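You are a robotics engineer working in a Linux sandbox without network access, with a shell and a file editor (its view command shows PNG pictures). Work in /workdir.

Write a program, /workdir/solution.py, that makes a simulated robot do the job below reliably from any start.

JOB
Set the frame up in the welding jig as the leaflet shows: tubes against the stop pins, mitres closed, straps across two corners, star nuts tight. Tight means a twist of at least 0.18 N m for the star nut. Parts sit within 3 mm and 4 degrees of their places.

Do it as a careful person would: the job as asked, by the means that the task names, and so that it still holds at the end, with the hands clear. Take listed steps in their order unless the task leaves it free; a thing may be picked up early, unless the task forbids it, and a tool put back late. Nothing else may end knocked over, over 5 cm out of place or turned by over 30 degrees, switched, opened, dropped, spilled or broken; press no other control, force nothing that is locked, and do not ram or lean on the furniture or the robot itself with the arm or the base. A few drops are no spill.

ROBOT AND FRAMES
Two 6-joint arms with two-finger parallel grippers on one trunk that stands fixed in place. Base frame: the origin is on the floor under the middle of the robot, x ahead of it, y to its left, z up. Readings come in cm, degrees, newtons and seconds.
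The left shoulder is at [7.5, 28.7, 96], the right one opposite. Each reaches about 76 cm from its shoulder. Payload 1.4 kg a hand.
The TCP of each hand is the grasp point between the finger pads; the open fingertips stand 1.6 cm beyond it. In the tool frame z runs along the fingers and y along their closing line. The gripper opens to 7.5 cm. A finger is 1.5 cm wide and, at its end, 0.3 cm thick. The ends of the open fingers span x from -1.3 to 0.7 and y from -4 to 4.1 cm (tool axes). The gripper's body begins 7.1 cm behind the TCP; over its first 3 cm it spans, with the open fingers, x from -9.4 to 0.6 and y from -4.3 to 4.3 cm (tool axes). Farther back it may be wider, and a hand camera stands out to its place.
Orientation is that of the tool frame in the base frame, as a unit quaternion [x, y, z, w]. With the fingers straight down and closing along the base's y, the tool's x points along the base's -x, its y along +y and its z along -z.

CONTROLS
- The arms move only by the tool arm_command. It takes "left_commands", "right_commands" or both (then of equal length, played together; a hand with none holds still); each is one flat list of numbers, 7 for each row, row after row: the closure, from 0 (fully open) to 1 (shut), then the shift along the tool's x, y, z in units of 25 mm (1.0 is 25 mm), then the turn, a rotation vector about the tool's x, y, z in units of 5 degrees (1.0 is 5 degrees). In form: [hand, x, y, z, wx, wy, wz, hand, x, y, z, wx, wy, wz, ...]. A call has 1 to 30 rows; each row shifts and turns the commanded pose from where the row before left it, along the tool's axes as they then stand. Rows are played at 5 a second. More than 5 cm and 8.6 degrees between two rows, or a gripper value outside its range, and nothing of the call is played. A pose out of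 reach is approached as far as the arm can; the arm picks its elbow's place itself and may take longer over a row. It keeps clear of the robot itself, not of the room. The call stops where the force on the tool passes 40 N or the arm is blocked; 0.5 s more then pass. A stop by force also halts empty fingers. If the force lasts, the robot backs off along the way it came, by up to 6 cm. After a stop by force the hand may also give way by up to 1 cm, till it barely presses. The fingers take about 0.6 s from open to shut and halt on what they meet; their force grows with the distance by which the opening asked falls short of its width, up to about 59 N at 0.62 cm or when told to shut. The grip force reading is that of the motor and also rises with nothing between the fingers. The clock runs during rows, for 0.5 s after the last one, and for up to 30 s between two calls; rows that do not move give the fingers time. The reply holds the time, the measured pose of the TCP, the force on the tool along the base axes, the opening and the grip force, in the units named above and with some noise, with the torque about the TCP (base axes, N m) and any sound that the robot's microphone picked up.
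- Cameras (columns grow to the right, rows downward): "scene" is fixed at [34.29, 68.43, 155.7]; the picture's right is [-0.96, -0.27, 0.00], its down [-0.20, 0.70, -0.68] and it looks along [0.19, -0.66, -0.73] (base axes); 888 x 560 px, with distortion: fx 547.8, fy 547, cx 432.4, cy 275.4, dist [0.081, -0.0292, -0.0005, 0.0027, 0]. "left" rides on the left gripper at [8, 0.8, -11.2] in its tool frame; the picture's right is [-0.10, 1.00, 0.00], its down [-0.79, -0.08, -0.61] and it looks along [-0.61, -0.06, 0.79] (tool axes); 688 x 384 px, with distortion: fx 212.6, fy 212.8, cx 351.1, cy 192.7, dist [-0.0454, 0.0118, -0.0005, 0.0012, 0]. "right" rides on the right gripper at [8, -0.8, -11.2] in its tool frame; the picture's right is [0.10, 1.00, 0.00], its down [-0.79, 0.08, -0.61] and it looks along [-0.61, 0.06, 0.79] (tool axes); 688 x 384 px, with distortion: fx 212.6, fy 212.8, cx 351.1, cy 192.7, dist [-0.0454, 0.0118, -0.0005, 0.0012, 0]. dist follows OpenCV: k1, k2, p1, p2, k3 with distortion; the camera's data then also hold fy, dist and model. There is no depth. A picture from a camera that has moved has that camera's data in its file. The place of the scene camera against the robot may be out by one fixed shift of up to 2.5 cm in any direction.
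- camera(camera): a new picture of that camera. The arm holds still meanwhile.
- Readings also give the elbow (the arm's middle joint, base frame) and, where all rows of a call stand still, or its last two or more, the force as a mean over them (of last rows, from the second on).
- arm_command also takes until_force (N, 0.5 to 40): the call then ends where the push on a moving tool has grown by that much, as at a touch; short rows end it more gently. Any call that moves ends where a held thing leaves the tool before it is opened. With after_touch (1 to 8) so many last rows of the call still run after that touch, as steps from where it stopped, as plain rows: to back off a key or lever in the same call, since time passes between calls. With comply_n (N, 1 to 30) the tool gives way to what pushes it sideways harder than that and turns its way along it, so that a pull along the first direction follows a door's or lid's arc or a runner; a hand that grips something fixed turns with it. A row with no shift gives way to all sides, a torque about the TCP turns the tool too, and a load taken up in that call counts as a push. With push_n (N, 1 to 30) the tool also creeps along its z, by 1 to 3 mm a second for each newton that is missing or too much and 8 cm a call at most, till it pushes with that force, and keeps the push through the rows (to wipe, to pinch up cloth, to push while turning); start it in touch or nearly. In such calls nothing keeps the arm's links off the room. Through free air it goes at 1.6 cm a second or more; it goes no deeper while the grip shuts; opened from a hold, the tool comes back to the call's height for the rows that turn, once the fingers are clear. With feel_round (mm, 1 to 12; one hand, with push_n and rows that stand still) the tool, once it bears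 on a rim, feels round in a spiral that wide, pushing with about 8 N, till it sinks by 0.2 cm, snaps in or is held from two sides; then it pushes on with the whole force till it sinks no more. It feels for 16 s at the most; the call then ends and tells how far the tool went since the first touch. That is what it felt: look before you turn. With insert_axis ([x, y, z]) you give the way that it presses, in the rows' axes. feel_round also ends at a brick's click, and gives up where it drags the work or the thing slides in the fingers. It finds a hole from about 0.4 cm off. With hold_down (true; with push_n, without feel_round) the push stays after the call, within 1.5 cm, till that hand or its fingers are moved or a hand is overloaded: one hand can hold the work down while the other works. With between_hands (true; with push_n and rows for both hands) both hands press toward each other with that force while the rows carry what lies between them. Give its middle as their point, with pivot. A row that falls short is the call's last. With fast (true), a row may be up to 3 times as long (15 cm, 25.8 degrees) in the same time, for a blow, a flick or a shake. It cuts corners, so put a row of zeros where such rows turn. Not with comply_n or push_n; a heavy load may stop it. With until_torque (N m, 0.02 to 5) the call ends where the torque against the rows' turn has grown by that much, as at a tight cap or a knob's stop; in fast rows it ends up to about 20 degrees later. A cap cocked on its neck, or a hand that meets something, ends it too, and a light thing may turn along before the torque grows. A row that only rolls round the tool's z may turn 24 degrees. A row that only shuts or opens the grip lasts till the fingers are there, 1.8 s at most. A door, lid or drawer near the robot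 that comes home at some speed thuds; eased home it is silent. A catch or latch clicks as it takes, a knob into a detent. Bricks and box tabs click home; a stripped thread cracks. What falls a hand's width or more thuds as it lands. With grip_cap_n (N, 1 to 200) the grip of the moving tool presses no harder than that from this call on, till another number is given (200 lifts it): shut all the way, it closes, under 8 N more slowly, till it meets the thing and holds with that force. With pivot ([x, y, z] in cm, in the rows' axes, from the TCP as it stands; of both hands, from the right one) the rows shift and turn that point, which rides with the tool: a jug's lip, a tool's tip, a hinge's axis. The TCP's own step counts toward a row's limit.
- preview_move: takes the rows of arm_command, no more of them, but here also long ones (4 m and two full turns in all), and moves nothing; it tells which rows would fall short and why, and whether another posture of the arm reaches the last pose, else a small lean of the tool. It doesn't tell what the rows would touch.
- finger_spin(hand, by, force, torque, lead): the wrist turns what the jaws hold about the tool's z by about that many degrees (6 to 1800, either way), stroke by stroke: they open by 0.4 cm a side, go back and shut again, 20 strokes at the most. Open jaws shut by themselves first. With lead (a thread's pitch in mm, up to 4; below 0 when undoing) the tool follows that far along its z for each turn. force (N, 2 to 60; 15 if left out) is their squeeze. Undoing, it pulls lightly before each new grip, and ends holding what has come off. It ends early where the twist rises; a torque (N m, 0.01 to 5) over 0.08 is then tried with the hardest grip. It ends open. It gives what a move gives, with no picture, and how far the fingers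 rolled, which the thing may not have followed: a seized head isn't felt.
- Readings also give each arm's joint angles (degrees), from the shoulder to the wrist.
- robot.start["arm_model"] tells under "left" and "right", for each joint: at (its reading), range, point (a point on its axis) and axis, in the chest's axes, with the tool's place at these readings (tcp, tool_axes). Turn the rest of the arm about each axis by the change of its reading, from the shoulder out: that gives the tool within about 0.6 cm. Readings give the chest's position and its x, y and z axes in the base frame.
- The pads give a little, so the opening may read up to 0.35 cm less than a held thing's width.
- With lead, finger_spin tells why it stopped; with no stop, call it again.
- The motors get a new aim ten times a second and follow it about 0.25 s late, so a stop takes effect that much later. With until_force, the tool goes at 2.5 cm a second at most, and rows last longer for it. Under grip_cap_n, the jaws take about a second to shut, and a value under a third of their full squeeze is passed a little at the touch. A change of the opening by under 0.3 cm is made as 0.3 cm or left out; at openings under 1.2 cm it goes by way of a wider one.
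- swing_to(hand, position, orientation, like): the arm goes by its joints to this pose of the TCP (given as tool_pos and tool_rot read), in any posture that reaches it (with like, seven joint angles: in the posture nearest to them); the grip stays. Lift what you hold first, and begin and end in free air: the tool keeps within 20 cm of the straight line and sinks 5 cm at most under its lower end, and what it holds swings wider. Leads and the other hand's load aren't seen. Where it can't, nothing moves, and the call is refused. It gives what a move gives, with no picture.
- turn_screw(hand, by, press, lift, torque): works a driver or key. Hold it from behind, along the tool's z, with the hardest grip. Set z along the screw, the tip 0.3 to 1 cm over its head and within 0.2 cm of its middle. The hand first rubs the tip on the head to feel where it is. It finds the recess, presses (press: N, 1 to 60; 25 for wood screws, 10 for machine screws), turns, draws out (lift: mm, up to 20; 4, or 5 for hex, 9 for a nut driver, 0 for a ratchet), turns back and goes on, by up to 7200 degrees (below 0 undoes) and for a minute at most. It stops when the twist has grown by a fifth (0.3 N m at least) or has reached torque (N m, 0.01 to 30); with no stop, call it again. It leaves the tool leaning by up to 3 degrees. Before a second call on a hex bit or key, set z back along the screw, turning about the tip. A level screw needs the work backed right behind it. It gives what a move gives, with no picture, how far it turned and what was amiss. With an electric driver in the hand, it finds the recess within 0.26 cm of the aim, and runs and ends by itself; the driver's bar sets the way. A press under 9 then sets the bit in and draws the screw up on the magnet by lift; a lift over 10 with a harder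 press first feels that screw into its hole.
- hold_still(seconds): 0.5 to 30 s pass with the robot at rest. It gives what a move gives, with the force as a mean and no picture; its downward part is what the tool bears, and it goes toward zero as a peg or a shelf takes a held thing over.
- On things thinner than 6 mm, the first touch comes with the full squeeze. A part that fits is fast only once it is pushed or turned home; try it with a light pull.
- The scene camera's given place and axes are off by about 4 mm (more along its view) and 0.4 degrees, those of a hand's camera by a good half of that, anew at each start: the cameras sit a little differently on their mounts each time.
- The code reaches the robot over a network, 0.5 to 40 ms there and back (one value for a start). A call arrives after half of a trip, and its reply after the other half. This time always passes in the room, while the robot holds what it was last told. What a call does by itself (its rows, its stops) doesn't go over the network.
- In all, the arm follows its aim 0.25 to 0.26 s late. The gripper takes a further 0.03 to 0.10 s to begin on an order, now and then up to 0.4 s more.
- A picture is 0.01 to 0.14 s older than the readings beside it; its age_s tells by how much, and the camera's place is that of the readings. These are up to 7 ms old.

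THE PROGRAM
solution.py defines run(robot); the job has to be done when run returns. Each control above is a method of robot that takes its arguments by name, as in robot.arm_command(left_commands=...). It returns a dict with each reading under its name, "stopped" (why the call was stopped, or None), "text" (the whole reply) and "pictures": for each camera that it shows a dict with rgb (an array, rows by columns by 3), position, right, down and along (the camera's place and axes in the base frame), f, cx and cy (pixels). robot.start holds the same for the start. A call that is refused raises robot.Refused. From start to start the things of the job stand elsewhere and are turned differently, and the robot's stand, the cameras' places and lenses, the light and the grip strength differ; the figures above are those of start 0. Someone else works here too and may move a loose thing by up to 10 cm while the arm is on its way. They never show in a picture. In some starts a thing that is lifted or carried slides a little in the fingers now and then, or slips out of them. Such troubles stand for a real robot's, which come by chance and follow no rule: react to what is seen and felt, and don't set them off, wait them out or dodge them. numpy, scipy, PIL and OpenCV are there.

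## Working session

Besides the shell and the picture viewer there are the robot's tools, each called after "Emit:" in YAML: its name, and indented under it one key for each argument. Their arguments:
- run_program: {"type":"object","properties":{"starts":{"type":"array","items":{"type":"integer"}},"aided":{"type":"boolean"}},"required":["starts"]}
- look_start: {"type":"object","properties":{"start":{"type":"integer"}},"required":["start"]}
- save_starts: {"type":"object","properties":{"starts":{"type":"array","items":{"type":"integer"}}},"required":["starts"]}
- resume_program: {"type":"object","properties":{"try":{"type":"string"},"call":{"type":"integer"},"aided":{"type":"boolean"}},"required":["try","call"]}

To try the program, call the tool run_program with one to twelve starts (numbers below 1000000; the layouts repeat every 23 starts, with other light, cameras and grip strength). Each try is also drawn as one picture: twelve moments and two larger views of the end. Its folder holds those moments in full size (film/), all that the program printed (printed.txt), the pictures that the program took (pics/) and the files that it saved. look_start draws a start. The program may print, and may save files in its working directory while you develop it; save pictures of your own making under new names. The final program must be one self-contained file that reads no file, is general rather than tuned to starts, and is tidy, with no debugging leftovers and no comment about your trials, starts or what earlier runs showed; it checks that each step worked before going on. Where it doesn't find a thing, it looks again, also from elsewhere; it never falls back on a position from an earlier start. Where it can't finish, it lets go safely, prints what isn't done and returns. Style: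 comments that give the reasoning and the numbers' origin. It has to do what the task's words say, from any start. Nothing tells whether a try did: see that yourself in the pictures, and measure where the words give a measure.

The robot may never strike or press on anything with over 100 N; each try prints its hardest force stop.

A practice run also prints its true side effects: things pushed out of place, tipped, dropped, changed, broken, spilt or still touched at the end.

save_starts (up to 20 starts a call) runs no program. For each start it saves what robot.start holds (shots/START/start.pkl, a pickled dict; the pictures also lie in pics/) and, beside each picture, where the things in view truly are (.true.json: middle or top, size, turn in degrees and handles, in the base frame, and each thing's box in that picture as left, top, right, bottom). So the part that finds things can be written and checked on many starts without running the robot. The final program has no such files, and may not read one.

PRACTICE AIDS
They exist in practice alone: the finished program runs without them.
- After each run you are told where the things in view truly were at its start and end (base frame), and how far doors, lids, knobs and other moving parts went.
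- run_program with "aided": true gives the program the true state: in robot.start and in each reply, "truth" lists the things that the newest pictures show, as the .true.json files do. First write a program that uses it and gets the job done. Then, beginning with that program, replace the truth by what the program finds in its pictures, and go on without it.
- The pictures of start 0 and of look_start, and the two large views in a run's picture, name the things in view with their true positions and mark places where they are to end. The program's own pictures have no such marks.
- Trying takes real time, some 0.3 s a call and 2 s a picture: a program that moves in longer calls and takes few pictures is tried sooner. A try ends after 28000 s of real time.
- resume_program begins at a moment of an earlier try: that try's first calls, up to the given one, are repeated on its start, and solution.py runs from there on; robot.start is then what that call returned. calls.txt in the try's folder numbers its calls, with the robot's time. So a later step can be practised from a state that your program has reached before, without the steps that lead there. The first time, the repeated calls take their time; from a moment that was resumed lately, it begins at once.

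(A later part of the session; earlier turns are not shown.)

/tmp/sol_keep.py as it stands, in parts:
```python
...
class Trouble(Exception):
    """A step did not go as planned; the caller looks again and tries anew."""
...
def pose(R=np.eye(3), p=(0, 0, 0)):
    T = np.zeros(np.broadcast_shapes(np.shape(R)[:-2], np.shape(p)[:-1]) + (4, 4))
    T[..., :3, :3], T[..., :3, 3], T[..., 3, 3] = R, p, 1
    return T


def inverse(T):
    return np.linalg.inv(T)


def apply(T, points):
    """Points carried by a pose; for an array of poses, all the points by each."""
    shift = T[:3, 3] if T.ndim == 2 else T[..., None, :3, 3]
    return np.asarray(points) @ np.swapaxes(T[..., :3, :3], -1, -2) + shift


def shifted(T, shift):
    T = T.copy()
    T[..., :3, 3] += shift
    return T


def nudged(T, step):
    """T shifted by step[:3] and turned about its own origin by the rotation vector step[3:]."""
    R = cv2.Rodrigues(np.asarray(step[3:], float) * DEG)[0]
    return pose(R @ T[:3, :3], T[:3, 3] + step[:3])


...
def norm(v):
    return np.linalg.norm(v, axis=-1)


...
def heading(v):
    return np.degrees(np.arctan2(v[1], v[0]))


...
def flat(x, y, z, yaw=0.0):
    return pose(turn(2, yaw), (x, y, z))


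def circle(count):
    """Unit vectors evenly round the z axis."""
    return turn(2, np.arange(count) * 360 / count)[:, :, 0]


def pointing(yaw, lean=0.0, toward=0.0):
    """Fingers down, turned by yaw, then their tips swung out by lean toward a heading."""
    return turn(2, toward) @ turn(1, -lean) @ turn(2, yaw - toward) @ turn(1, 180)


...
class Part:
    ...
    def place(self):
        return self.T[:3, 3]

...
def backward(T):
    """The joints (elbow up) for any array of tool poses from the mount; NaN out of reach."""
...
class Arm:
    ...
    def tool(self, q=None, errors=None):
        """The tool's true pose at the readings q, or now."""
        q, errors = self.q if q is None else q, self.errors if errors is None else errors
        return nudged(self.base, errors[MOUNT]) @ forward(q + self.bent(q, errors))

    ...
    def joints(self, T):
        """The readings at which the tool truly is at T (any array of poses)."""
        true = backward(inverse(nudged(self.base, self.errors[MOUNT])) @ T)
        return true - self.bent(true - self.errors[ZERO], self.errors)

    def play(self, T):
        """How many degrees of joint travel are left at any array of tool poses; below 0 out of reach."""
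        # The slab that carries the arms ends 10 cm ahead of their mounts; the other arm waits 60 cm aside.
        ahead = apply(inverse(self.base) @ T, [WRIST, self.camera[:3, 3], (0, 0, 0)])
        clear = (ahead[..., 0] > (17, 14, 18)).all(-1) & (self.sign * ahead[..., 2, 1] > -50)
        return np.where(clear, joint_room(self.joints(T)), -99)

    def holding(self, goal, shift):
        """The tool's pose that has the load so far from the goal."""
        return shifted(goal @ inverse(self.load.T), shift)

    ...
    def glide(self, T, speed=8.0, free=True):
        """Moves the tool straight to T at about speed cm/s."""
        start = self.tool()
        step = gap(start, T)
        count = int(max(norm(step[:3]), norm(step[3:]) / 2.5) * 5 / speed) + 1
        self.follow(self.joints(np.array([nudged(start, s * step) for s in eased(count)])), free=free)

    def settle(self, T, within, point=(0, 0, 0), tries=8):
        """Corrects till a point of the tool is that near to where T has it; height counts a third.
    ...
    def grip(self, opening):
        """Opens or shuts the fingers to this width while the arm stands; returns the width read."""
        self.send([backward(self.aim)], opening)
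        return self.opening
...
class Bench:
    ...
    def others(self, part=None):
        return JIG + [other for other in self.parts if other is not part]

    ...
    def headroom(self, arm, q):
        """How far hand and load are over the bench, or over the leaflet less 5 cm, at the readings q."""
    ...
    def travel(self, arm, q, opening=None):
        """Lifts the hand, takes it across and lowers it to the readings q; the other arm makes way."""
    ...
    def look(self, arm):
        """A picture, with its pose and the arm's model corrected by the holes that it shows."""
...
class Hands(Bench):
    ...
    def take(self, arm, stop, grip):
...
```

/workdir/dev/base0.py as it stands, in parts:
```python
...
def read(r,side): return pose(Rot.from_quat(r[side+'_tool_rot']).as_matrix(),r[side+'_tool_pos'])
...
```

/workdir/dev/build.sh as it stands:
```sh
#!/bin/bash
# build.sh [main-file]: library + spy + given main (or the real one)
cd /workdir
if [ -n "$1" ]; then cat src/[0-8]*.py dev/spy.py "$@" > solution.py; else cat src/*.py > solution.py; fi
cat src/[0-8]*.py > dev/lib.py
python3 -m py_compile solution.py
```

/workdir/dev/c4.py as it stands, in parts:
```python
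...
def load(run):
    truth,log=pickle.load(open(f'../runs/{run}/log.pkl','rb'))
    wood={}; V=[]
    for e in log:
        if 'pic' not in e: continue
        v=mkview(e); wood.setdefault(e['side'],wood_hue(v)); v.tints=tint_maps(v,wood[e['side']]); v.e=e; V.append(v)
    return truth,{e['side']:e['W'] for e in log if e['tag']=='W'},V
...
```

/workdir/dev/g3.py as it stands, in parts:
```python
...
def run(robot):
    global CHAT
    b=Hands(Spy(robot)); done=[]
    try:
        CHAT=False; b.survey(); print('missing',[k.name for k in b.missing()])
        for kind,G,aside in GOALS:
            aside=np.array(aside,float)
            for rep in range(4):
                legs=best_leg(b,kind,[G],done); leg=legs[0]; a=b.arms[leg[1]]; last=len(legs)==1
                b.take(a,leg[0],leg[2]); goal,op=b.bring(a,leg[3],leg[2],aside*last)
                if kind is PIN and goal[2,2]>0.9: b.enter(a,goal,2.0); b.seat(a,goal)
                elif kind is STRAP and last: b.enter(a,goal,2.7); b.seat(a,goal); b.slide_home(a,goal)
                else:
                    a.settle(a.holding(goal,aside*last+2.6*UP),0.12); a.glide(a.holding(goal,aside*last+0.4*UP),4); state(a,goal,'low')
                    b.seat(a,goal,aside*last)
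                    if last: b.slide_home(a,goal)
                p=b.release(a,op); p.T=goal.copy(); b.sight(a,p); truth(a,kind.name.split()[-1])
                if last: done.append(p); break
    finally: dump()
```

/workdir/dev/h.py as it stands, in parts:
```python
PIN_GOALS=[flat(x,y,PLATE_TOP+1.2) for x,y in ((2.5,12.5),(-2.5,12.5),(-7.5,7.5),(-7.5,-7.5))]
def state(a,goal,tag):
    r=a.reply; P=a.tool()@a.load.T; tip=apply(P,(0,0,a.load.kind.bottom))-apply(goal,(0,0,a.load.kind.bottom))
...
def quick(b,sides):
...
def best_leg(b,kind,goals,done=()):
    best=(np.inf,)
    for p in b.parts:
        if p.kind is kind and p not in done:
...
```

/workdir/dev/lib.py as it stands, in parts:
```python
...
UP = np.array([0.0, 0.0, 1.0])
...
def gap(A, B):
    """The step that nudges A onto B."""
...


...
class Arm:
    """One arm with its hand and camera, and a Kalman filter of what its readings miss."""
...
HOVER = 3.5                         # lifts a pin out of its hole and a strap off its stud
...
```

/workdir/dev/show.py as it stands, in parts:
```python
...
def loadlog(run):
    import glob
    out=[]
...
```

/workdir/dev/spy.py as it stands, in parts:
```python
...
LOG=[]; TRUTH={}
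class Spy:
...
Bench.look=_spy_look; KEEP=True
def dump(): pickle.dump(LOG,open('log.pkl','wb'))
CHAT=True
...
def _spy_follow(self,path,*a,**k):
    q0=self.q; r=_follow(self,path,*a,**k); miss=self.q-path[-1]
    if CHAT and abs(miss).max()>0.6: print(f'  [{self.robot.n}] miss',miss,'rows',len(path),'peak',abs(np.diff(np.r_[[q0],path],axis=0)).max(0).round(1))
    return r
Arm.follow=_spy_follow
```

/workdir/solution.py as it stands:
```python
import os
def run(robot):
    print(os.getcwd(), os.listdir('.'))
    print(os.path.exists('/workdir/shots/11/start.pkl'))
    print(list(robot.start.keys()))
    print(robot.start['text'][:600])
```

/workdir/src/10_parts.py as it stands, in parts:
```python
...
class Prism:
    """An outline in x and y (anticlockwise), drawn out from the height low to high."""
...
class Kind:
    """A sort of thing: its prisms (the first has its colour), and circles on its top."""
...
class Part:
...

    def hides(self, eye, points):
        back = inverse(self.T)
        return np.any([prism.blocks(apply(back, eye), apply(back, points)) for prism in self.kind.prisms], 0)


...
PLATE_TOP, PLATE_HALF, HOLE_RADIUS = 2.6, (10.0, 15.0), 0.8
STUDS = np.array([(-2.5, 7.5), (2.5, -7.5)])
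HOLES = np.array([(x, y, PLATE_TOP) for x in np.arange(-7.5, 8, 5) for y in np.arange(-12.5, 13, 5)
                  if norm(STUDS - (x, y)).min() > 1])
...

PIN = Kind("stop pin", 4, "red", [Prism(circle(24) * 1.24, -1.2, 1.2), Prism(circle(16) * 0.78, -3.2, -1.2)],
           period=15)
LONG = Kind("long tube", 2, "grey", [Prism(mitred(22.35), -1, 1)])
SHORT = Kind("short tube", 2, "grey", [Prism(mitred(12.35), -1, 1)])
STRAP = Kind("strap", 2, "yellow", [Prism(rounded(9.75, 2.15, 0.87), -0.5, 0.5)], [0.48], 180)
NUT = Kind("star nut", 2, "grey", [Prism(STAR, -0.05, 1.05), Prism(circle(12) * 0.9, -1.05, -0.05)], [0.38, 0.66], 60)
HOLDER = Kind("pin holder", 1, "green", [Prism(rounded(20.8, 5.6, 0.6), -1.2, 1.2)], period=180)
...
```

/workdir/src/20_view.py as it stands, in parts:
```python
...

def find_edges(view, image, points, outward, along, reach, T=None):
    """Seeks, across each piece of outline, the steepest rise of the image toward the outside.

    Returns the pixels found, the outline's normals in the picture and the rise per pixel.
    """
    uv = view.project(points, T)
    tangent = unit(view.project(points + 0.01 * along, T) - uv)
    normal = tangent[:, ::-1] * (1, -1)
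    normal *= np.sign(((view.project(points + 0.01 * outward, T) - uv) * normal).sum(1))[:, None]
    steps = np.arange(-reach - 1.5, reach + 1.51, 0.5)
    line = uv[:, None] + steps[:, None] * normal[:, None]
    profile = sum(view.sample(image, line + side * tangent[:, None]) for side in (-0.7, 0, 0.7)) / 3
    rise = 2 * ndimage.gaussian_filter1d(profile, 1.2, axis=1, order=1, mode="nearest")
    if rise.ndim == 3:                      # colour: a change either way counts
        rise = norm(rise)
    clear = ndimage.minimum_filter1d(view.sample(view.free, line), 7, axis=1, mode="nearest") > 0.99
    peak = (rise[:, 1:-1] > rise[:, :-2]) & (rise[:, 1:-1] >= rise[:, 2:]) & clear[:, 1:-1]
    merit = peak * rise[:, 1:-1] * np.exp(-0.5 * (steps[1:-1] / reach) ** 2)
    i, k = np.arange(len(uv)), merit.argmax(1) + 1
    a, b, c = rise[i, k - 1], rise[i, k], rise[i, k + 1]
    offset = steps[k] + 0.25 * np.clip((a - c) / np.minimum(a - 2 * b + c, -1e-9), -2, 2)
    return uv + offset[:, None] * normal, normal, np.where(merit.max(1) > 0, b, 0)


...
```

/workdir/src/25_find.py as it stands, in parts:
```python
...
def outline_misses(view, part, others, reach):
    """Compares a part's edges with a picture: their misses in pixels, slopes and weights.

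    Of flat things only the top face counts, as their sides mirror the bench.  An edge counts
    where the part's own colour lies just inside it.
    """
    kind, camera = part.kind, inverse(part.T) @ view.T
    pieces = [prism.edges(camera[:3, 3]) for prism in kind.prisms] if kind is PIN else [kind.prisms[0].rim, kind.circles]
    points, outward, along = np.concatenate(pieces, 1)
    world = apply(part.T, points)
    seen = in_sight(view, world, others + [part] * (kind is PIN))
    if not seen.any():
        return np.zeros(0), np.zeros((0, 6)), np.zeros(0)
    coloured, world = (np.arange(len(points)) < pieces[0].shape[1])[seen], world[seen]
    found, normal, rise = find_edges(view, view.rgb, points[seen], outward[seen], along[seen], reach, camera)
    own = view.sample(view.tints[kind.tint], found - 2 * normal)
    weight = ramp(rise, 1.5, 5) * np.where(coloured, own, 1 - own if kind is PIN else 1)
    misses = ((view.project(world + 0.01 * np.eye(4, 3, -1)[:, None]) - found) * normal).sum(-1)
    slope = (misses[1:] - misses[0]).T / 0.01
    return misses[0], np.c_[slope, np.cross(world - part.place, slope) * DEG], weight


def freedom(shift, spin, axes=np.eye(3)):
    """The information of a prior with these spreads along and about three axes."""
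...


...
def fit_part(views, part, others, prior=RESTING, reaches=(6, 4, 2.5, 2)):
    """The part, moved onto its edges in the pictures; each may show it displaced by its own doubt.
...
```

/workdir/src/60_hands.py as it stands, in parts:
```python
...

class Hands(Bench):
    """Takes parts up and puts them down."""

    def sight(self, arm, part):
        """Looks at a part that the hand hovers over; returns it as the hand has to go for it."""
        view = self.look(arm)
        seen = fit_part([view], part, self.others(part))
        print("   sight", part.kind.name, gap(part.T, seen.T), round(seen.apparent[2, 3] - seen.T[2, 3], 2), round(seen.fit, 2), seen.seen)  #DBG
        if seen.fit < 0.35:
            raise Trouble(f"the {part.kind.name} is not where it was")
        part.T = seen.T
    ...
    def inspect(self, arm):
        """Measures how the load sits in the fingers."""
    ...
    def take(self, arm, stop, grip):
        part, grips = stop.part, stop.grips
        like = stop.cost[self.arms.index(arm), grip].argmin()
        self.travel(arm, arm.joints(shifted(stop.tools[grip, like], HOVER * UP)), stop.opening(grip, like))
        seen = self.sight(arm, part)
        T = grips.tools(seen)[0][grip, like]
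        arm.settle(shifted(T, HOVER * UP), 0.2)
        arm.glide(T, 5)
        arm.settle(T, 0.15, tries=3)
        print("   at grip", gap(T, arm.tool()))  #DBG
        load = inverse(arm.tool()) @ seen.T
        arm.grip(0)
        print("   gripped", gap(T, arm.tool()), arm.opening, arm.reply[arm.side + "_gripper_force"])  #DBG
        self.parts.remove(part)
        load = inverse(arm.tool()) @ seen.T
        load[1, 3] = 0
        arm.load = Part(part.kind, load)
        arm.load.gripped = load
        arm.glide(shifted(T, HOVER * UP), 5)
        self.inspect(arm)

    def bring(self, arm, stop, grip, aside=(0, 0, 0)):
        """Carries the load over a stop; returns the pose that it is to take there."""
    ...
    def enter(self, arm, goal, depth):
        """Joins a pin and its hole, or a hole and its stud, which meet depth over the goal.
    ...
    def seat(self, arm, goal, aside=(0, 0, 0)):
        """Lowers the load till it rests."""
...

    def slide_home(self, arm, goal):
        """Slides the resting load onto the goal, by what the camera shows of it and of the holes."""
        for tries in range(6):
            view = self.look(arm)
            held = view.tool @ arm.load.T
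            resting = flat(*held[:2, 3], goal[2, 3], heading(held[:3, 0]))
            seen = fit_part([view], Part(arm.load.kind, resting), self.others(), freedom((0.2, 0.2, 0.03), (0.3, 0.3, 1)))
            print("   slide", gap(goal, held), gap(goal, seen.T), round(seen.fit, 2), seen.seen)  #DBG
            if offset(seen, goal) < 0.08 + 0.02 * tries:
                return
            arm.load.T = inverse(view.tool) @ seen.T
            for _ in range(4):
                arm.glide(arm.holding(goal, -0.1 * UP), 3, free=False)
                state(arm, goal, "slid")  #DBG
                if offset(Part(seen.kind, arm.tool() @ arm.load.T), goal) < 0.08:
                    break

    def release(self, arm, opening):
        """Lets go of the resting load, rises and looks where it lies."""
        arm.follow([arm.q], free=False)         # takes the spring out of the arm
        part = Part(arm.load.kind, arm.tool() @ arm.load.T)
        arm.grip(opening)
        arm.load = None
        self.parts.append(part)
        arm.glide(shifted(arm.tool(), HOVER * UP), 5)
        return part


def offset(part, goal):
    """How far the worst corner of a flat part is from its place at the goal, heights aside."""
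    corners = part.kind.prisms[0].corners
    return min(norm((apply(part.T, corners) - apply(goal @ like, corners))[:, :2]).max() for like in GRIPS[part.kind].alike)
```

```bash
cd /workdir && python3 - <<'E'
def sub(p,a,b):
    s=open(p).read(); assert s.count(a)==1,(p,a,s.count(a)); open(p,'w').write(s.replace(a,b))
sub('src/10_parts.py','''HOLES = np.array([(x, y, PLATE_TOP) for x''','''# The holes' rims are eased, so their dark begins 0.4 mm under the plate's top.
HOLES = np.array([(x, y, PLATE_TOP - 0.04) for x''')
sub('src/10_parts.py','''PIN = Kind("stop pin", 4, "red", [Prism(circle(24) * 1.24, -1.2, 1.2), Prism(circle(16) * 0.78, -3.2, -1.2)],
           period=15)''','''# A pin's head is 2.4 cm high; its chamfers make it look a little lower.
PIN = Kind("stop pin", 4, "red", [Prism(circle(24) * 1.24, -1.13, 1.17), Prism(circle(16) * 0.76, -3.2, -1.13)],
           period=15)''')
sub('src/20_view.py','''def find_edges(view, image, points, outward, along, reach, T=None):
    """Seeks, across each piece of outline, the steepest rise of the image toward the outside.

''','''def find_edges(view, image, points, outward, along, reach, T=None, darker=False):
    """Seeks, across each piece of outline, the steepest rise of the image toward the outside.

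    In a colour image a change either way counts, but only a fall where darker is true.
''')
sub('src/20_view.py','''    if rise.ndim == 3:                      # colour: a change either way counts
        rise = norm(rise)
''','''    if rise.ndim == 3:
        rise = norm(rise) * ((rise.sum(-1) < 0) | ~np.reshape(darker, (-1, 1)))
''')
sub('src/25_find.py','''    found, normal, rise = find_edges(view, view.rgb, points[seen], outward[seen], along[seen], reach, camera)
''','''    # At a mitre, a tube ends where the dark gap begins, not where the next tube does.
    beyond = apply(part.T, (points + 0.7 * outward - 0.5 * UP)[seen])
    mitre = np.any([other.contains(beyond) for other in others if other.kind in TUBES and kind in TUBES], 0)
    found, normal, rise = find_edges(view, view.rgb, points[seen], outward[seen], along[seen], reach, camera, mitre)
''')
sub('src/10_parts.py','''    def hides(self, eye, points):''','''    def contains(self, points, margin=0.0):
        planes = self.kind.prisms[0].planes
        return (apply(inverse(self.T), points) @ planes[:, :3].T + planes[:, 3]).max(-1) < margin

    def hides(self, eye, points):''')
sub('src/10_parts.py','''STRAP = Kind(''','''TUBES = (LONG, SHORT)
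STRAP = Kind(''')
sub('src/60_hands.py','''        load = inverse(arm.tool()) @ seen.T
        arm.grip(0)
''','''        arm.grip(0)
''')
sub('src/60_hands.py','''        arm.glide(shifted(T, HOVER * UP), 5)
        self.inspect(arm)
''','''        away = from_under_plate(part)
        if away.any():
            T = shifted(T, away + 0.15 * UP)
            arm.glide(T, 3)
            arm.settle(T, 0.2, tries=3)
        arm.glide(shifted(T, HOVER * UP), 5)
        if norm(gap(arm.tool(), T)[:3] + HOVER * UP) > 1.8:
            raise Trouble(f"the {part.kind.name} is caught")
        self.inspect(arm)
''')
sub('src/60_hands.py','''def offset(part, goal):''','''def from_under_plate(part):
    """The plate stands on feet.  This shift takes a part on the bench 6 mm clear of its edge."""
    points = apply(part.T, part.kind.points)
    if points[:, 2].min() < PLATE_TOP - 1:
        for shift in np.linspace(0, 4, 21)[:, None, None] * circle(8):
            clear = (abs(points + shift[:, None])[..., :2] - PLATE_HALF).max(-1).min(-1)
            if clear.max() > 0.6:
                return shift[clear.argmax()]
    return np.zeros(3)


def offset(part, goal):''')
s=open('src/60_hands.py').read()
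i=s.index('    def slide_home'); j=s.index('    def release')
s=s[:i]+'''    def slide_home(self, arm, goal):
        """Slides the resting load onto the goal, by what the camera shows of it and of the holes.

        Friction holds it back against the soft arm, so the aim moves on while a miss remains.
        """
        ahead = np.zeros(6)
        for looks in range(5):
            view = self.look(arm)
            held = view.tool @ arm.load.T
            resting = flat(*held[:2, 3], goal[2, 3], heading(held[:3, 0]))
            seen = fit_part([view], Part(arm.load.kind, resting), self.others(), freedom((0.15, 0.15, 0.03), (0.3, 0.3, 0.7)))
            print("   slide", gap(goal, held), gap(goal, seen.T), round(seen.fit, 2), seen.seen, ahead)  #DBG
            within = 0.08 + 0.02 * looks
            if offset(seen, goal) < within:
                return
            arm.load.T = inverse(view.tool) @ seen.T
            for _ in range(4):
                arm.glide(arm.holding(nudged(goal, ahead), 0), 3, free=False)
                state(arm, goal, "slid")  #DBG
                held = Part(seen.kind, arm.tool() @ arm.load.T)
                if offset(held, goal) < within:
                    break
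                ahead = np.clip(ahead + 0.7 * gap(held.T, goal) * (1, 1, 0, 0, 0, 1), -PUSH, PUSH)

'''+s[j:]
s=s.replace('''

class Hands(Bench):''','''# The aim leads a sliding part by so much at most, which presses with some 2 N.
PUSH = np.array([0.7, 0.7, 0, 0, 0, 2.0])


class Hands(Bench):''')
open('src/60_hands.py','w').write(s)
E
cat >> dev/spy.py <<'E'
import io,copy
_KINDS={k.name:k for k in (PIN,LONG,SHORT,STRAP,NUT,HOLDER)}
class _P(pickle.Pickler):
    def persistent_id(s,o): return o.name if isinstance(o,Kind) else None
class _U(pickle.Unpickler):
    def persistent_load(s,n): return _KINDS[n]
    def find_class(s,m,n): return globals()[n] if n in ('Part','View') else super().find_class(m,n)
_P.reducer_override=lambda s,o: (_mk,(type(o).__name__,),o.__dict__) if type(o) is Part else NotImplemented
def _mk(n): return object.__new__(globals()[n])
def plain(o):
    if isinstance(o,Part): return ('Part',{k:(v.name if isinstance(v,Kind) else v) for k,v in o.__dict__.items() if not isinstance(v,(Part,Stop))})
    return o
def unplain(o):
    if isinstance(o,tuple) and o[0]=='Part':
        p=Part(_KINDS[o[1]['kind']],o[1]['T']); p.__dict__.update({k:v for k,v in o[1].items() if k!='kind'}); return p
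    return o
def snap(b):
    n=b.arms[0].robot.n
    d=dict(arms=[{k:plain(v) for k,v in a.__dict__.items() if k not in('robot','field','reply')} for a in b.arms],parts=[plain(p) for p in b.parts],
           backdrop=b.backdrop.astype(np.float16),busy=b.busy and b.arms.index(b.busy),n=n,extra={k:v for k,v in b.__dict__.items() if k in('tight',)})
    pickle.dump(d,open(f'snap{n}.pkl','wb')); print('SNAP',n)
def restore(cls,robot,run,n):
    d=pickle.load(open(f'/workdir/runs/{run}/snap{n}.pkl','rb')); r=Spy(robot); now=robot.start
    r.start=pickle.load(open(f'/workdir/shots/{int(run.split("start")[1])%23}/start.pkl','rb')); b=cls(r); r.n=n
    for a,s in zip(b.arms,d['arms']): a.__dict__.update({k:unplain(v) for k,v in s.items()}); a.reply=now
    b.parts=[unplain(p) for p in d['parts']]; b.backdrop=d['backdrop'].astype(np.float32); b.busy=None if d['busy'] is None else b.arms[d['busy']]
    b.__dict__.update(d['extra']); return b
E
python3 - <<'E'
p='/workdir/dev/spy.py'; s=open(p).read()
i=s.index('class _P('); j=s.index('def plain'); s=s[:i]+s[j:]; s=s.replace('import io,copy\n',''); open(p,'w').write(s)
p='/workdir/dev/g3.py'; s=open(p).read()
s=s.replace("                if last: done.append(p); break","                if last: done.append(p); snap(b); break"); open(p,'w').write(s)
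E
dev/build.sh dev/h.py dev/g3.py
```

```text
(no output)
```

Emit:
run_program:
  starts: [11,14]
  aided: true

```text
start 11: the program crashed; ended at 202 s after 99 calls; force stops 0; side effects: wj stop is still touched; picture: runs/026_start11/film.png
truly, at the start (base frame, cm): red stop pin middle [59.4, 9.4, 76.2], turned 171.0 degrees; red stop pin middle [62.9, 0.2, 76.2], turned -164.0 degrees; red stop pin middle [48.5, -5.7, 76.7], turned -90.0 degrees; red stop pin middle [58.2, -7.8, 76.2], turned -78.0 degrees; long mitred tube middle [59.6, 54.1, 75.0], turned 155.0 degrees; long mitred tube middle [45.4, 52.0, 75.0], turned -92.0 degrees; short mitred tube middle [30.9, 61.6, 75.0], turned 170.0 degrees; short mitred tube middle [35.6, 48.6, 75.0], turned -62.0 degrees; corner strap middle [30.0, 8.2, 74.5], turned 27.0 degrees; corner strap middle [40.9, 0.0, 74.5], turned -99.0 degrees; star nut middle [28.9, -6.3, 75.0], turned -148.0 degrees; star nut middle [42.0, -10.7, 75.0], turned 4.0 degrees; large gear wheel middle [42.5, -67.2, 74.8], turned -90.0 degrees; long gear shaft middle [51.5, -67.8, 78.3], turned -90.0 degrees
truly, at the end (base frame, cm): red stop pin middle [38.5, 38.0, 76.8], turned -174.0 degrees; red stop pin middle [61.8, 0.8, 77.1], turned -163.0 degrees; red stop pin middle [43.5, 38.0, 76.8], turned -76.0 degrees; red stop pin middle [58.2, -7.8, 76.2], turned -78.0 degrees; long mitred tube middle [59.6, 54.1, 75.0], turned 155.0 degrees; long mitred tube middle [45.4, 52.0, 75.0], turned -92.0 degrees; short mitred tube middle [30.9, 61.6, 75.0], turned 170.0 degrees; short mitred tube middle [35.6, 48.6, 75.0], turned -62.0 degrees; corner strap middle [30.0, 8.2, 74.5], turned 27.0 degrees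; corner strap middle [40.9, 0.0, 74.5], turned -99.0 degrees; star nut middle [42.0, -10.7, 75.0], turned 4.0 degrees; stop pin holder middle [48.4, -3.0, 75.2], turned -91.0 degrees; welding jig leaflet middle [79.0, 25.3, 87.3], turned -92.0 degrees; large gear wheel middle [42.5, -67.2, 74.8], turned -90.0 degrees; long gear shaft middle [51.5, -67.8, 78.3], turned -90.0 degrees; large gear wheel middle [42.5, -76.7, 74.8], turned -90.0 degrees
  0.03 -0.13  0.14]
   gripped [ 0.07 -0.04  0.02 -0.15 -0.19  0.12] 2.4 52.0
   inspect [ 0.02 -0.01  0.    0.14 -0.01 -0.07] 0.51 41 2.4
   inspect [ 0.01  0.    0.01 -0.05 -0.02  0.02] 0.47 42 2.4
   [62] above tip [ 0.03 -0.03  2.36] rot [-0.05  0.02  0.01] F [-0.7 -0.7 -0.4] M [0.   0.   0.02] open 2.4 
   [63] peck tip [0.11 0.   1.01] rot [-0.03  0.1  -0.07] F [ 0.   0.1 -0.9] M [-0.01  0.03 -0.01] open 2.4 
   [64] seat tip [ 0.13  0.01 -0.05] rot [-0.03 -0.16 -0.07] F [-1.4 -1.7  0.6] M [0.01 0.   0.  ] open 2.4 
   sight stop pin [-0.01  0.   -0.   -0.   -0.09 -0.  ] -0.0 0.85 51
   truth [([59.4, 9.4, 76.2], 171.0, 0), ([62.9, 0.2, 76.2], -164.0, 0), ([43.5, 38.0, 76.8], -76.0, 0), ([58.2, -7.8, 76.2], -78.0, 0)]
SNAP 68
LEG 1.18 1 L stop pin p25 t0 [ 18.4  -16.1    3.25] lean24 j9 r2.2 [-2.5 12.5  3.8] lean25 j40 r1.4
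   sight stop pin [ 0.11 -0.01 -0.01 -0.1  -0.02  0.  ] -0.13 0.74 67
   at grip [ 0.19 -0.1  -0.06  0.09 -0.26 -0.08]
   gripped [ 0.18 -0.1  -0.07  0.1  -0.24 -0.08] 2.4 51.8
   inspect [-0.1  -0.   -0.02  0.03 -0.3  -0.01] 0.55 40 2.4
   inspect [-0.1   0.01 -0.01 -0.08 -0.28  0.04] 0.49 40 2.4
   [85] above tip [-0.08 -0.03  2.28] rot [-0.06  0.2  -0.11] F [-0.3 -0.2 -1.5] M [ 0.   -0.02  0.02] open 2.4 
   [86] peck tip [ 0.11 -0.04  1.21] rot [-0.23 -0.21  0.33] F [ 0.   0.3 -0.8] M [ 0.   -0.05  0.01] open 2.4 
   [87] seat tip [ 0.17 -0.06 -0.04] rot [-0.02 -0.6   0.18] F [-0.4  0.3 -0.8] M [-0.01  0.   -0.02] open 2.4 
   sight stop pin [-0.01 -0.02 -0.   -0.   -0.07  0.  ] -0.0 0.83 51
   truth [([38.5, 38.0, 76.8], -174.0, 0), ([62.9, 0.2, 76.2], -164.0, 0), ([43.5, 38.0, 76.8], -76.0, 0), ([58.2, -7.8, 76.2], -78.0, 0)]
SNAP 91
LEG 1.49 1 L stop pin p40 t0 [ 21.86 -25.38   3.21] lean40 j8 r2.2 [-7.5  7.5  3.8] lean40 j10 r2.2
   sight stop pin [ 0.06 -0.11  0.    0.03  0.03 -0.  ] 0.01 0.62 70
   at grip [ 0.03 -0.02  0.29 -0.05 -0.08  0.04]
   gripped [ 0.08 -0.05  0.26 -0.04 -0.22  0.07] 2.4 52.0
Traceback (most recent call last):
  File "solution.py", line 1528, in run
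    b.take(a,leg[0],leg[2]); goal,op=b.bring(a,leg[3],leg[2],aside*last)
    ~~~~~~^^^^^^^^^^^^^^^^^
  File "solution.py", line 1346, in take
    raise Trouble(f"the {part.kind.name} is caught")
<run_path>.Trouble: the stop pin is caught

start 14: the program crashed; ended at 161 s after 65 calls; force stops 0; side effects: wj stop is still touched; picture: runs/026_start14/film.png
truly, at the start (base frame, cm): red stop pin middle [60.6, 1.0, 76.2], turned 146.0 degrees; red stop pin middle [62.7, -5.8, 76.2], turned 168.0 degrees; red stop pin middle [67.6, -4.4, 76.2], turned 150.0 degrees; red stop pin middle [56.2, -25.9, 76.2], turned -32.0 degrees; long mitred tube middle [55.6, 45.8, 75.0], turned -82.0 degrees; long mitred tube middle [49.4, 50.3, 75.0], turned -90.0 degrees; short mitred tube middle [35.3, 59.7, 75.0], turned -22.0 degrees; short mitred tube middle [38.9, 46.7, 75.0], turned -93.0 degrees; corner strap middle [37.2, -1.2, 74.5], turned -63.0 degrees; corner strap middle [45.8, -0.5, 74.5], turned -98.0 degrees; star nut middle [46.4, -22.8, 75.0], turned 108.0 degrees; star nut middle [42.3, -11.5, 75.0], turned -67.0 degrees; stop pin holder middle [53.5, -8.1, 75.2], turned -90.0 degrees; large gear wheel middle [47.5, -72.2, 74.8], turned -90.0 degrees
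truly, at the end (base frame, cm): red stop pin middle [48.5, 33.0, 76.8], turned 176.0 degrees; red stop pin middle [61.9, -5.2, 77.6], turned 169.0 degrees; red stop pin middle [67.6, -4.4, 76.2], turned 150.0 degrees; red stop pin middle [56.2, -25.9, 76.2], turned -32.0 degrees; long mitred tube middle [55.6, 45.8, 75.0], turned -82.0 degrees; long mitred tube middle [49.4, 50.3, 75.0], turned -90.0 degrees; short mitred tube middle [35.3, 59.7, 75.0], turned -22.0 degrees; short mitred tube middle [38.9, 46.7, 75.0], turned -93.0 degrees; corner strap middle [37.2, -1.2, 74.5], turned -63.0 degrees; corner strap middle [45.8, -0.5, 74.5], turned -98.0 degrees; star nut middle [46.4, -22.8, 75.0], turned 108.0 degrees; star nut middle [42.3, -11.5, 75.0], turned -67.0 degrees; stop pin holder middle [53.5, -8.1, 75.2], turned -90.0 degrees; welding jig leaflet middle [78.3, 26.7, 87.3], turned -82.0 degrees; large gear wheel middle [47.5, -72.2, 74.8], turned -90.0 degrees; long gear shaft middle [56.5, -72.8, 78.3], turned -90.0 degrees
missing ['long tube', 'long tube']
LEG 1.38 1 L stop pin p35 t0 [ 14.37 -19.58   3.54] lean35 j8 r1.4 [ 2.5 12.5  3.8] lean35 j52 r1.4
   sight stop pin [ 0.15  0.22 -0.01  0.08  0.03  0.  ] -0.25 0.61 68
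   at grip [-0.1   0.06 -0.08  0.12 -0.    0.01]
   gripped [-0.2   0.11 -0.07  0.31  0.28 -0.08] 2.41 57.4
   inspect [-0.   -0.01  0.01  0.06 -0.33 -0.04] 0.52 42 2.38
   inspect [ 0.02 -0.01  0.01  0.07 -0.23 -0.05] 0.47 42 2.38
   [52] above tip [ 0.03 -0.03  2.37] rot [-0.03 -0.05 -0.04] F [-1.1  0.2 -1.7] M [-0.01 -0.02  0.02] open 2.38 
   [53] peck tip [-0.01 -0.02  1.09] rot [-0.13 -0.07  0.18] F [-0.5  0.1 -1.8] M [ 0.01 -0.01 -0.01] open 2.38 
   [54] seat tip [0.07 0.   0.01] rot [-0.01 -0.15  0.  ] F [-2.4 -0.1  2.7] M [-0.05 -0.01  0.  ] open 2.38 
   sight stop pin [-0.   -0.01 -0.01  0.01 -0.01 -0.  ] -0.01 0.62 51
   truth [([48.5, 33.0, 76.8], 176.0, 0), ([62.7, -5.8, 76.2], 168.0, 0), ([67.6, -4.4, 76.2], 150.0, 0), ([56.2, -25.9, 76.2], -32.0, 0)]
SNAP 58
LEG 1.84 1 L stop pin p50 t0 [ 16.72 -26.34   3.19] lean49 j6 r1.0 [-2.5 12.5  3.8] lean50 j24 r1.4
   sight stop pin [ 0.09  0.04 -0.    0.19 -0.04 -0.  ] -0.12 0.5 71
   at grip [ 0.01 -0.05 -0.03  0.08  0.14 -0.2 ]
   gripped [-0.07  0.03 -0.26  0.21  0.31 -0.19] 2.41 57.0
Traceback (most recent call last):
  File "solution.py", line 1528, in run
    b.take(a,leg[0],leg[2]); goal,op=b.bring(a,leg[3],leg[2],aside*last)
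    ~~~~~~^^^^^^^^^^^^^^^^^
  File "solution.py", line 1346, in take
    raise Trouble(f"the {part.kind.name} is caught")
<run_path>.Trouble: the stop pin is caught
```

```bash
cd /workdir && tail -5 runs/026_start11/calls.txt && cd dev && python3 - <<'E'
from show import *
V=loadlog('024')
for v in V:
    if v.n in (52,59,74,81,93,99,119,123): print(v.n,v.tool[:3,3],v.e['q'])
V=loadlog('026_start11')
for v in V[-3:]: print(v.n,v.tool[:3,3],v.e['q'])
E
cd /workdir && cat > dev/g4.py <<'E'
def run(robot):
    b=restore(Hands,robot,'026_start11',91)
    _send=Arm.send
    def send(s,aims,*a,**k):
        _send(s,aims,*a,**k); print('      aim',np.array(aims[-1]),'q',s.q,'rows',len(aims),'|',' / '.join(l for l in s.reply['text'].split('\n') if not l.startswith(('left_','right_','chest','truth')))[:300],s.reply['left_contact_force'])
    Arm.send=send
    try:
        done=[p for p in b.parts if p.kind is PIN and abs(p.place[1])<15]
        leg=best_leg(b,PIN,PIN_GOALS[2:3],done)[0]; b.take(b.arms[leg[1]],leg[0],leg[2])
    finally: dump()
E
dev/build.sh dev/h.py dev/g4.py
```

```text
95 196.9 s arm_command
96 198.7 s arm_command
97 199.8 s arm_command
98 200.7 s arm_command
99 202.4 s arm_command
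52 [  7.57 -30.94   8.55] [-41.3   57.83  53.11  44.2   -8.9  -25.7 ]
59 [  6.55 -30.65   7.07] [-41.81  57.7   56.28  42.88  -9.   -25.6 ]
74 [ 18.76 -15.63   8.63] [-20.4   61.07  48.16  42.67   4.2    8.5 ]
81 [ 17.43 -15.74   6.17] [-20.91  62.16  50.87  41.79   4.5    8.2 ]
93 [ 21.78 -24.81   8.39] [-27.22  64.63  47.4   24.49   2.61   1.2 ]
99 [ 20.88 -24.85   5.59] [-27.66  67.63  46.3   25.79   2.69   1.4 ]
119 [ 16.86 -33.86   8.22] [ 20.7   59.19  54.76  40.16 -11.2  -17.6 ]
123 [ 16.1  -34.1    6.52] [ 20.79  60.29  55.78  40.18 -11.   -17.7 ]
81 [-3.27 12.12  7.74] [ 15.98  11.27 133.07  10.09   7.31  14.2 ]
91 [-2.27 12.62  8.52] [ 16.05  10.49 132.49   8.9    6.77  13.91]
93 [ 21.77 -24.81   8.12] [-27.34  64.89  47.41  24.31   2.11   0.9 ]
```

Emit:
resume_program:
  try: "026_start11"
  call: 91
  aided: true

```text
start 11: the program crashed; ended at 202 s after 8 calls; force stops 0; side effects: wj stop is still touched; picture: runs/027_start11/film.png
truly, at the start (base frame, cm): red stop pin middle [59.4, 9.4, 76.2], turned 171.0 degrees; red stop pin middle [62.9, 0.2, 76.2], turned -164.0 degrees; red stop pin middle [48.5, -5.7, 76.7], turned -90.0 degrees; red stop pin middle [58.2, -7.8, 76.2], turned -78.0 degrees; long mitred tube middle [59.6, 54.1, 75.0], turned 155.0 degrees; long mitred tube middle [45.4, 52.0, 75.0], turned -92.0 degrees; short mitred tube middle [30.9, 61.6, 75.0], turned 170.0 degrees; short mitred tube middle [35.6, 48.6, 75.0], turned -62.0 degrees; corner strap middle [30.0, 8.2, 74.5], turned 27.0 degrees; corner strap middle [40.9, 0.0, 74.5], turned -99.0 degrees; star nut middle [28.9, -6.3, 75.0], turned -148.0 degrees; star nut middle [42.0, -10.7, 75.0], turned 4.0 degrees; large gear wheel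 middle [42.5, -67.2, 74.8], turned -90.0 degrees; long gear shaft middle [51.5, -67.8, 78.3], turned -90.0 degrees
truly, at the end (base frame, cm): red stop pin middle [38.5, 38.0, 76.8], turned -174.0 degrees; red stop pin middle [62.4, 0.6, 77.9], turned -164.0 degrees; red stop pin middle [43.5, 38.0, 76.8], turned -76.0 degrees; red stop pin middle [58.2, -7.8, 76.2], turned -78.0 degrees; long mitred tube middle [59.6, 54.1, 75.0], turned 155.0 degrees; long mitred tube middle [45.4, 52.0, 75.0], turned -92.0 degrees; short mitred tube middle [30.9, 61.6, 75.0], turned 170.0 degrees; short mitred tube middle [35.6, 48.6, 75.0], turned -62.0 degrees; corner strap middle [30.0, 8.2, 74.5], turned 27.0 degrees; corner strap middle [40.9, 0.0, 74.5], turned -99.0 degrees; star nut middle [42.0, -10.7, 75.0], turned 4.0 degrees; stop pin holder middle [48.4, -3.0, 75.2], turned -91.0 degrees; welding jig leaflet middle [79.0, 25.3, 87.3], turned -92.0 degrees; large gear wheel middle [42.5, -67.2, 74.8], turned -90.0 degrees; long gear shaft middle [51.5, -67.8, 78.3], turned -90.0 degrees; large gear wheel middle [42.5, -76.7, 74.8], turned -90.0 degrees
.3   47.72  24.32   2.19   1.1 ] rows 26 | clock: 194.7 / left joints allow a turn about the tool's z of: [120.0, -120.0] [0.8, -0.3, -0.8]
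  [92] miss [ 0.06 -0.66 -0.22 -0.09 -0.37  0.11] rows 24 peak [2.8 3.5 5.3 1.  0.3 0.8]
  [93] look left holes 0 corr [-0.01 -0.03  0.02 -0.04  0.   -0.07] sd [0.1  0.1  0.16]
   sight stop pin [ 0.13 -0.02 -0.    0.04  0.   -0.  ] -0.02 0.6 70
      aim [-27.59  65.54  47.    24.88   2.49   0.96] q [-27.37  65.83  45.84  25.63   2.69   1.1 ] rows 3 | clock: 195.8 / left joints allow a turn about the tool's z of: [120.0, -120.0] [0.3, 0.0, 0.3]
  [94] miss [ 0.23  0.29 -1.16  0.75  0.2   0.14] rows 1 peak [0.2 1.2 0.7 0.6 0.3 0.1]
      aim [-27.59  65.54  47.    24.88   2.55   0.96] q [-27.54  65.98  47.19  24.7    2.61   0.7 ] rows 3 | clock: 197.0 / left joints allow a turn about the tool's z of: [120.0, -120.0] [2.8, -1.1, 0.0]
      aim [-27.64  68.19  49.86  19.35   2.49   0.93] q [-27.56  67.91  49.62  19.72   2.59   1.1 ] rows 5 | clock: 198.5 / left joints allow a turn about the tool's z of: [120.0, -120.0] [1.3, -1.6, 0.3]
      aim [-27.64  68.23  49.86  19.35   2.46   0.96] q [-27.62  68.03  50.38  19.27   2.4    0.8 ] rows 3 | clock: 199.6 / left joints allow a turn about the tool's z of: [120.0, -120.0] [-1.4, 0.6, 0.2]
   at grip [-0.13  0.1  -0.1   0.07  0.24  0.17]
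      aim [-27.64  68.17  50.03  19.36   2.42   0.89] q [-27.69  68.04  50.4   19.18   2.1    0.8 ] rows 1 | clock: 200.5 / left joints allow a turn about the tool's z of: [120.0, -120.0] [-0.9, 1.1, -0.5]
   gripped [-0.1   0.11 -0.11  0.26  0.09  0.3 ] 2.43 52.5
      aim [-27.59  65.54  47.07  24.82   2.49   0.98] q [-27.53  67.01  47.41  25.2    2.41   1.2 ] rows 6 | clock: 202.2 / left joints allow a turn about the tool's z of: [120.0, -120.0] [-0.6, 0.6, -1.7]
  [99] miss [ 0.06  1.46  0.34  0.38 -0.08  0.22] rows 4 peak [0.  0.8 1.1 1.7 0.1 0.1]
Traceback (most recent call last):
  File "solution.py", line 1525, in run
    leg=best_leg(b,PIN,PIN_GOALS[2:3],done)[0]; b.take(b.arms[leg[1]],leg[0],leg[2])
                                                ~~~~~~^^^^^^^^^^^^^^^^^^^^^^^^^^^^^^
  File "solution.py", line 1346, in take
    raise Trouble(f"the {part.kind.name} is caught")
<run_path>.Trouble: the stop pin is caught
```

```bash
cd /workdir && python3 - <<'E'
p='dev/spy.py'; s=open(p).read()
s=s.replace('''def dump(): pickle.dump(LOG,open('log.pkl','wb'))''','''MOVES=[]
def dump(): pickle.dump(LOG,open('log.pkl','wb')); pickle.dump(MOVES,open('moves.pkl','wb'))''')
s=s.replace('''miss=self.q-path[-1]
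''','''miss=self.q-path[-1]
    MOVES.append(dict(side=self.side,n=self.robot.n,q0=q0,path=np.array(path),q=self.q,free=k.get('free',True),load=self.load and (self.load.kind.name,self.load.T),
        F=self.reply[self.side+'_contact_force'],M=self.reply[self.side+'_ft_torque'],aim=backward(self.aim)))
''')
open(p,'w').write(s)
p='src/60_hands.py'; s=open(p).read()
s=s.replace("HOVER * UP) > 1.8:","HOVER * UP) > 3.8:"); open(p,'w').write(s)
E
cat > dev/g5.py <<'E'
def run(robot):
    global CHAT,KEEP
    b=Hands(Spy(robot)); KEEP=False; rng=np.random.default_rng(1)
    def wander(a,count):
        for k in range(count):
            while True:
                x,y=rng.uniform((30,-10),(70,35)); out=heading((x,a.sign*y)-a.mount[:2,3])
                T=a.base@inverse(a.mount)@pose(pointing(out+rng.uniform(-90,90),rng.uniform(0,50),out),(x,a.sign*y,74+rng.uniform(14,18)))
                if a.play(T)>4 and a.play(shifted(T,3.5*UP))>4 and b.headroom(a,a.joints(T))>9: break
            b.travel(a,a.joints(shifted(T,3.5*UP)))
            for h in (0,3.5,0,3.5): a.glide(shifted(T,h*UP),5)
    try:
        CHAT=False; quick(b,['left','right'])
        for a in b.arms[::-1]: wander(a,8)
        for kind,G in ((PIN,PIN_GOALS[0]),(LONG,flat(5.25,0,PLATE_TOP+1,-90))):
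            legs=best_leg(b,kind,[G]); leg=legs[0]; a=b.arms[leg[1]]; b.take(a,leg[0],leg[2]); wander(a,8)
            goal,op=b.bring(a,leg[3],leg[2])
            if kind is PIN and goal[2,2]>0.9: b.enter(a,goal,2.0)
            else: a.settle(a.holding(goal,2.6*UP),0.12)
            b.seat(a,goal); b.release(a,op)
    finally: dump()
E
dev/build.sh dev/h.py dev/g5.py
```

```text
(no output)
```

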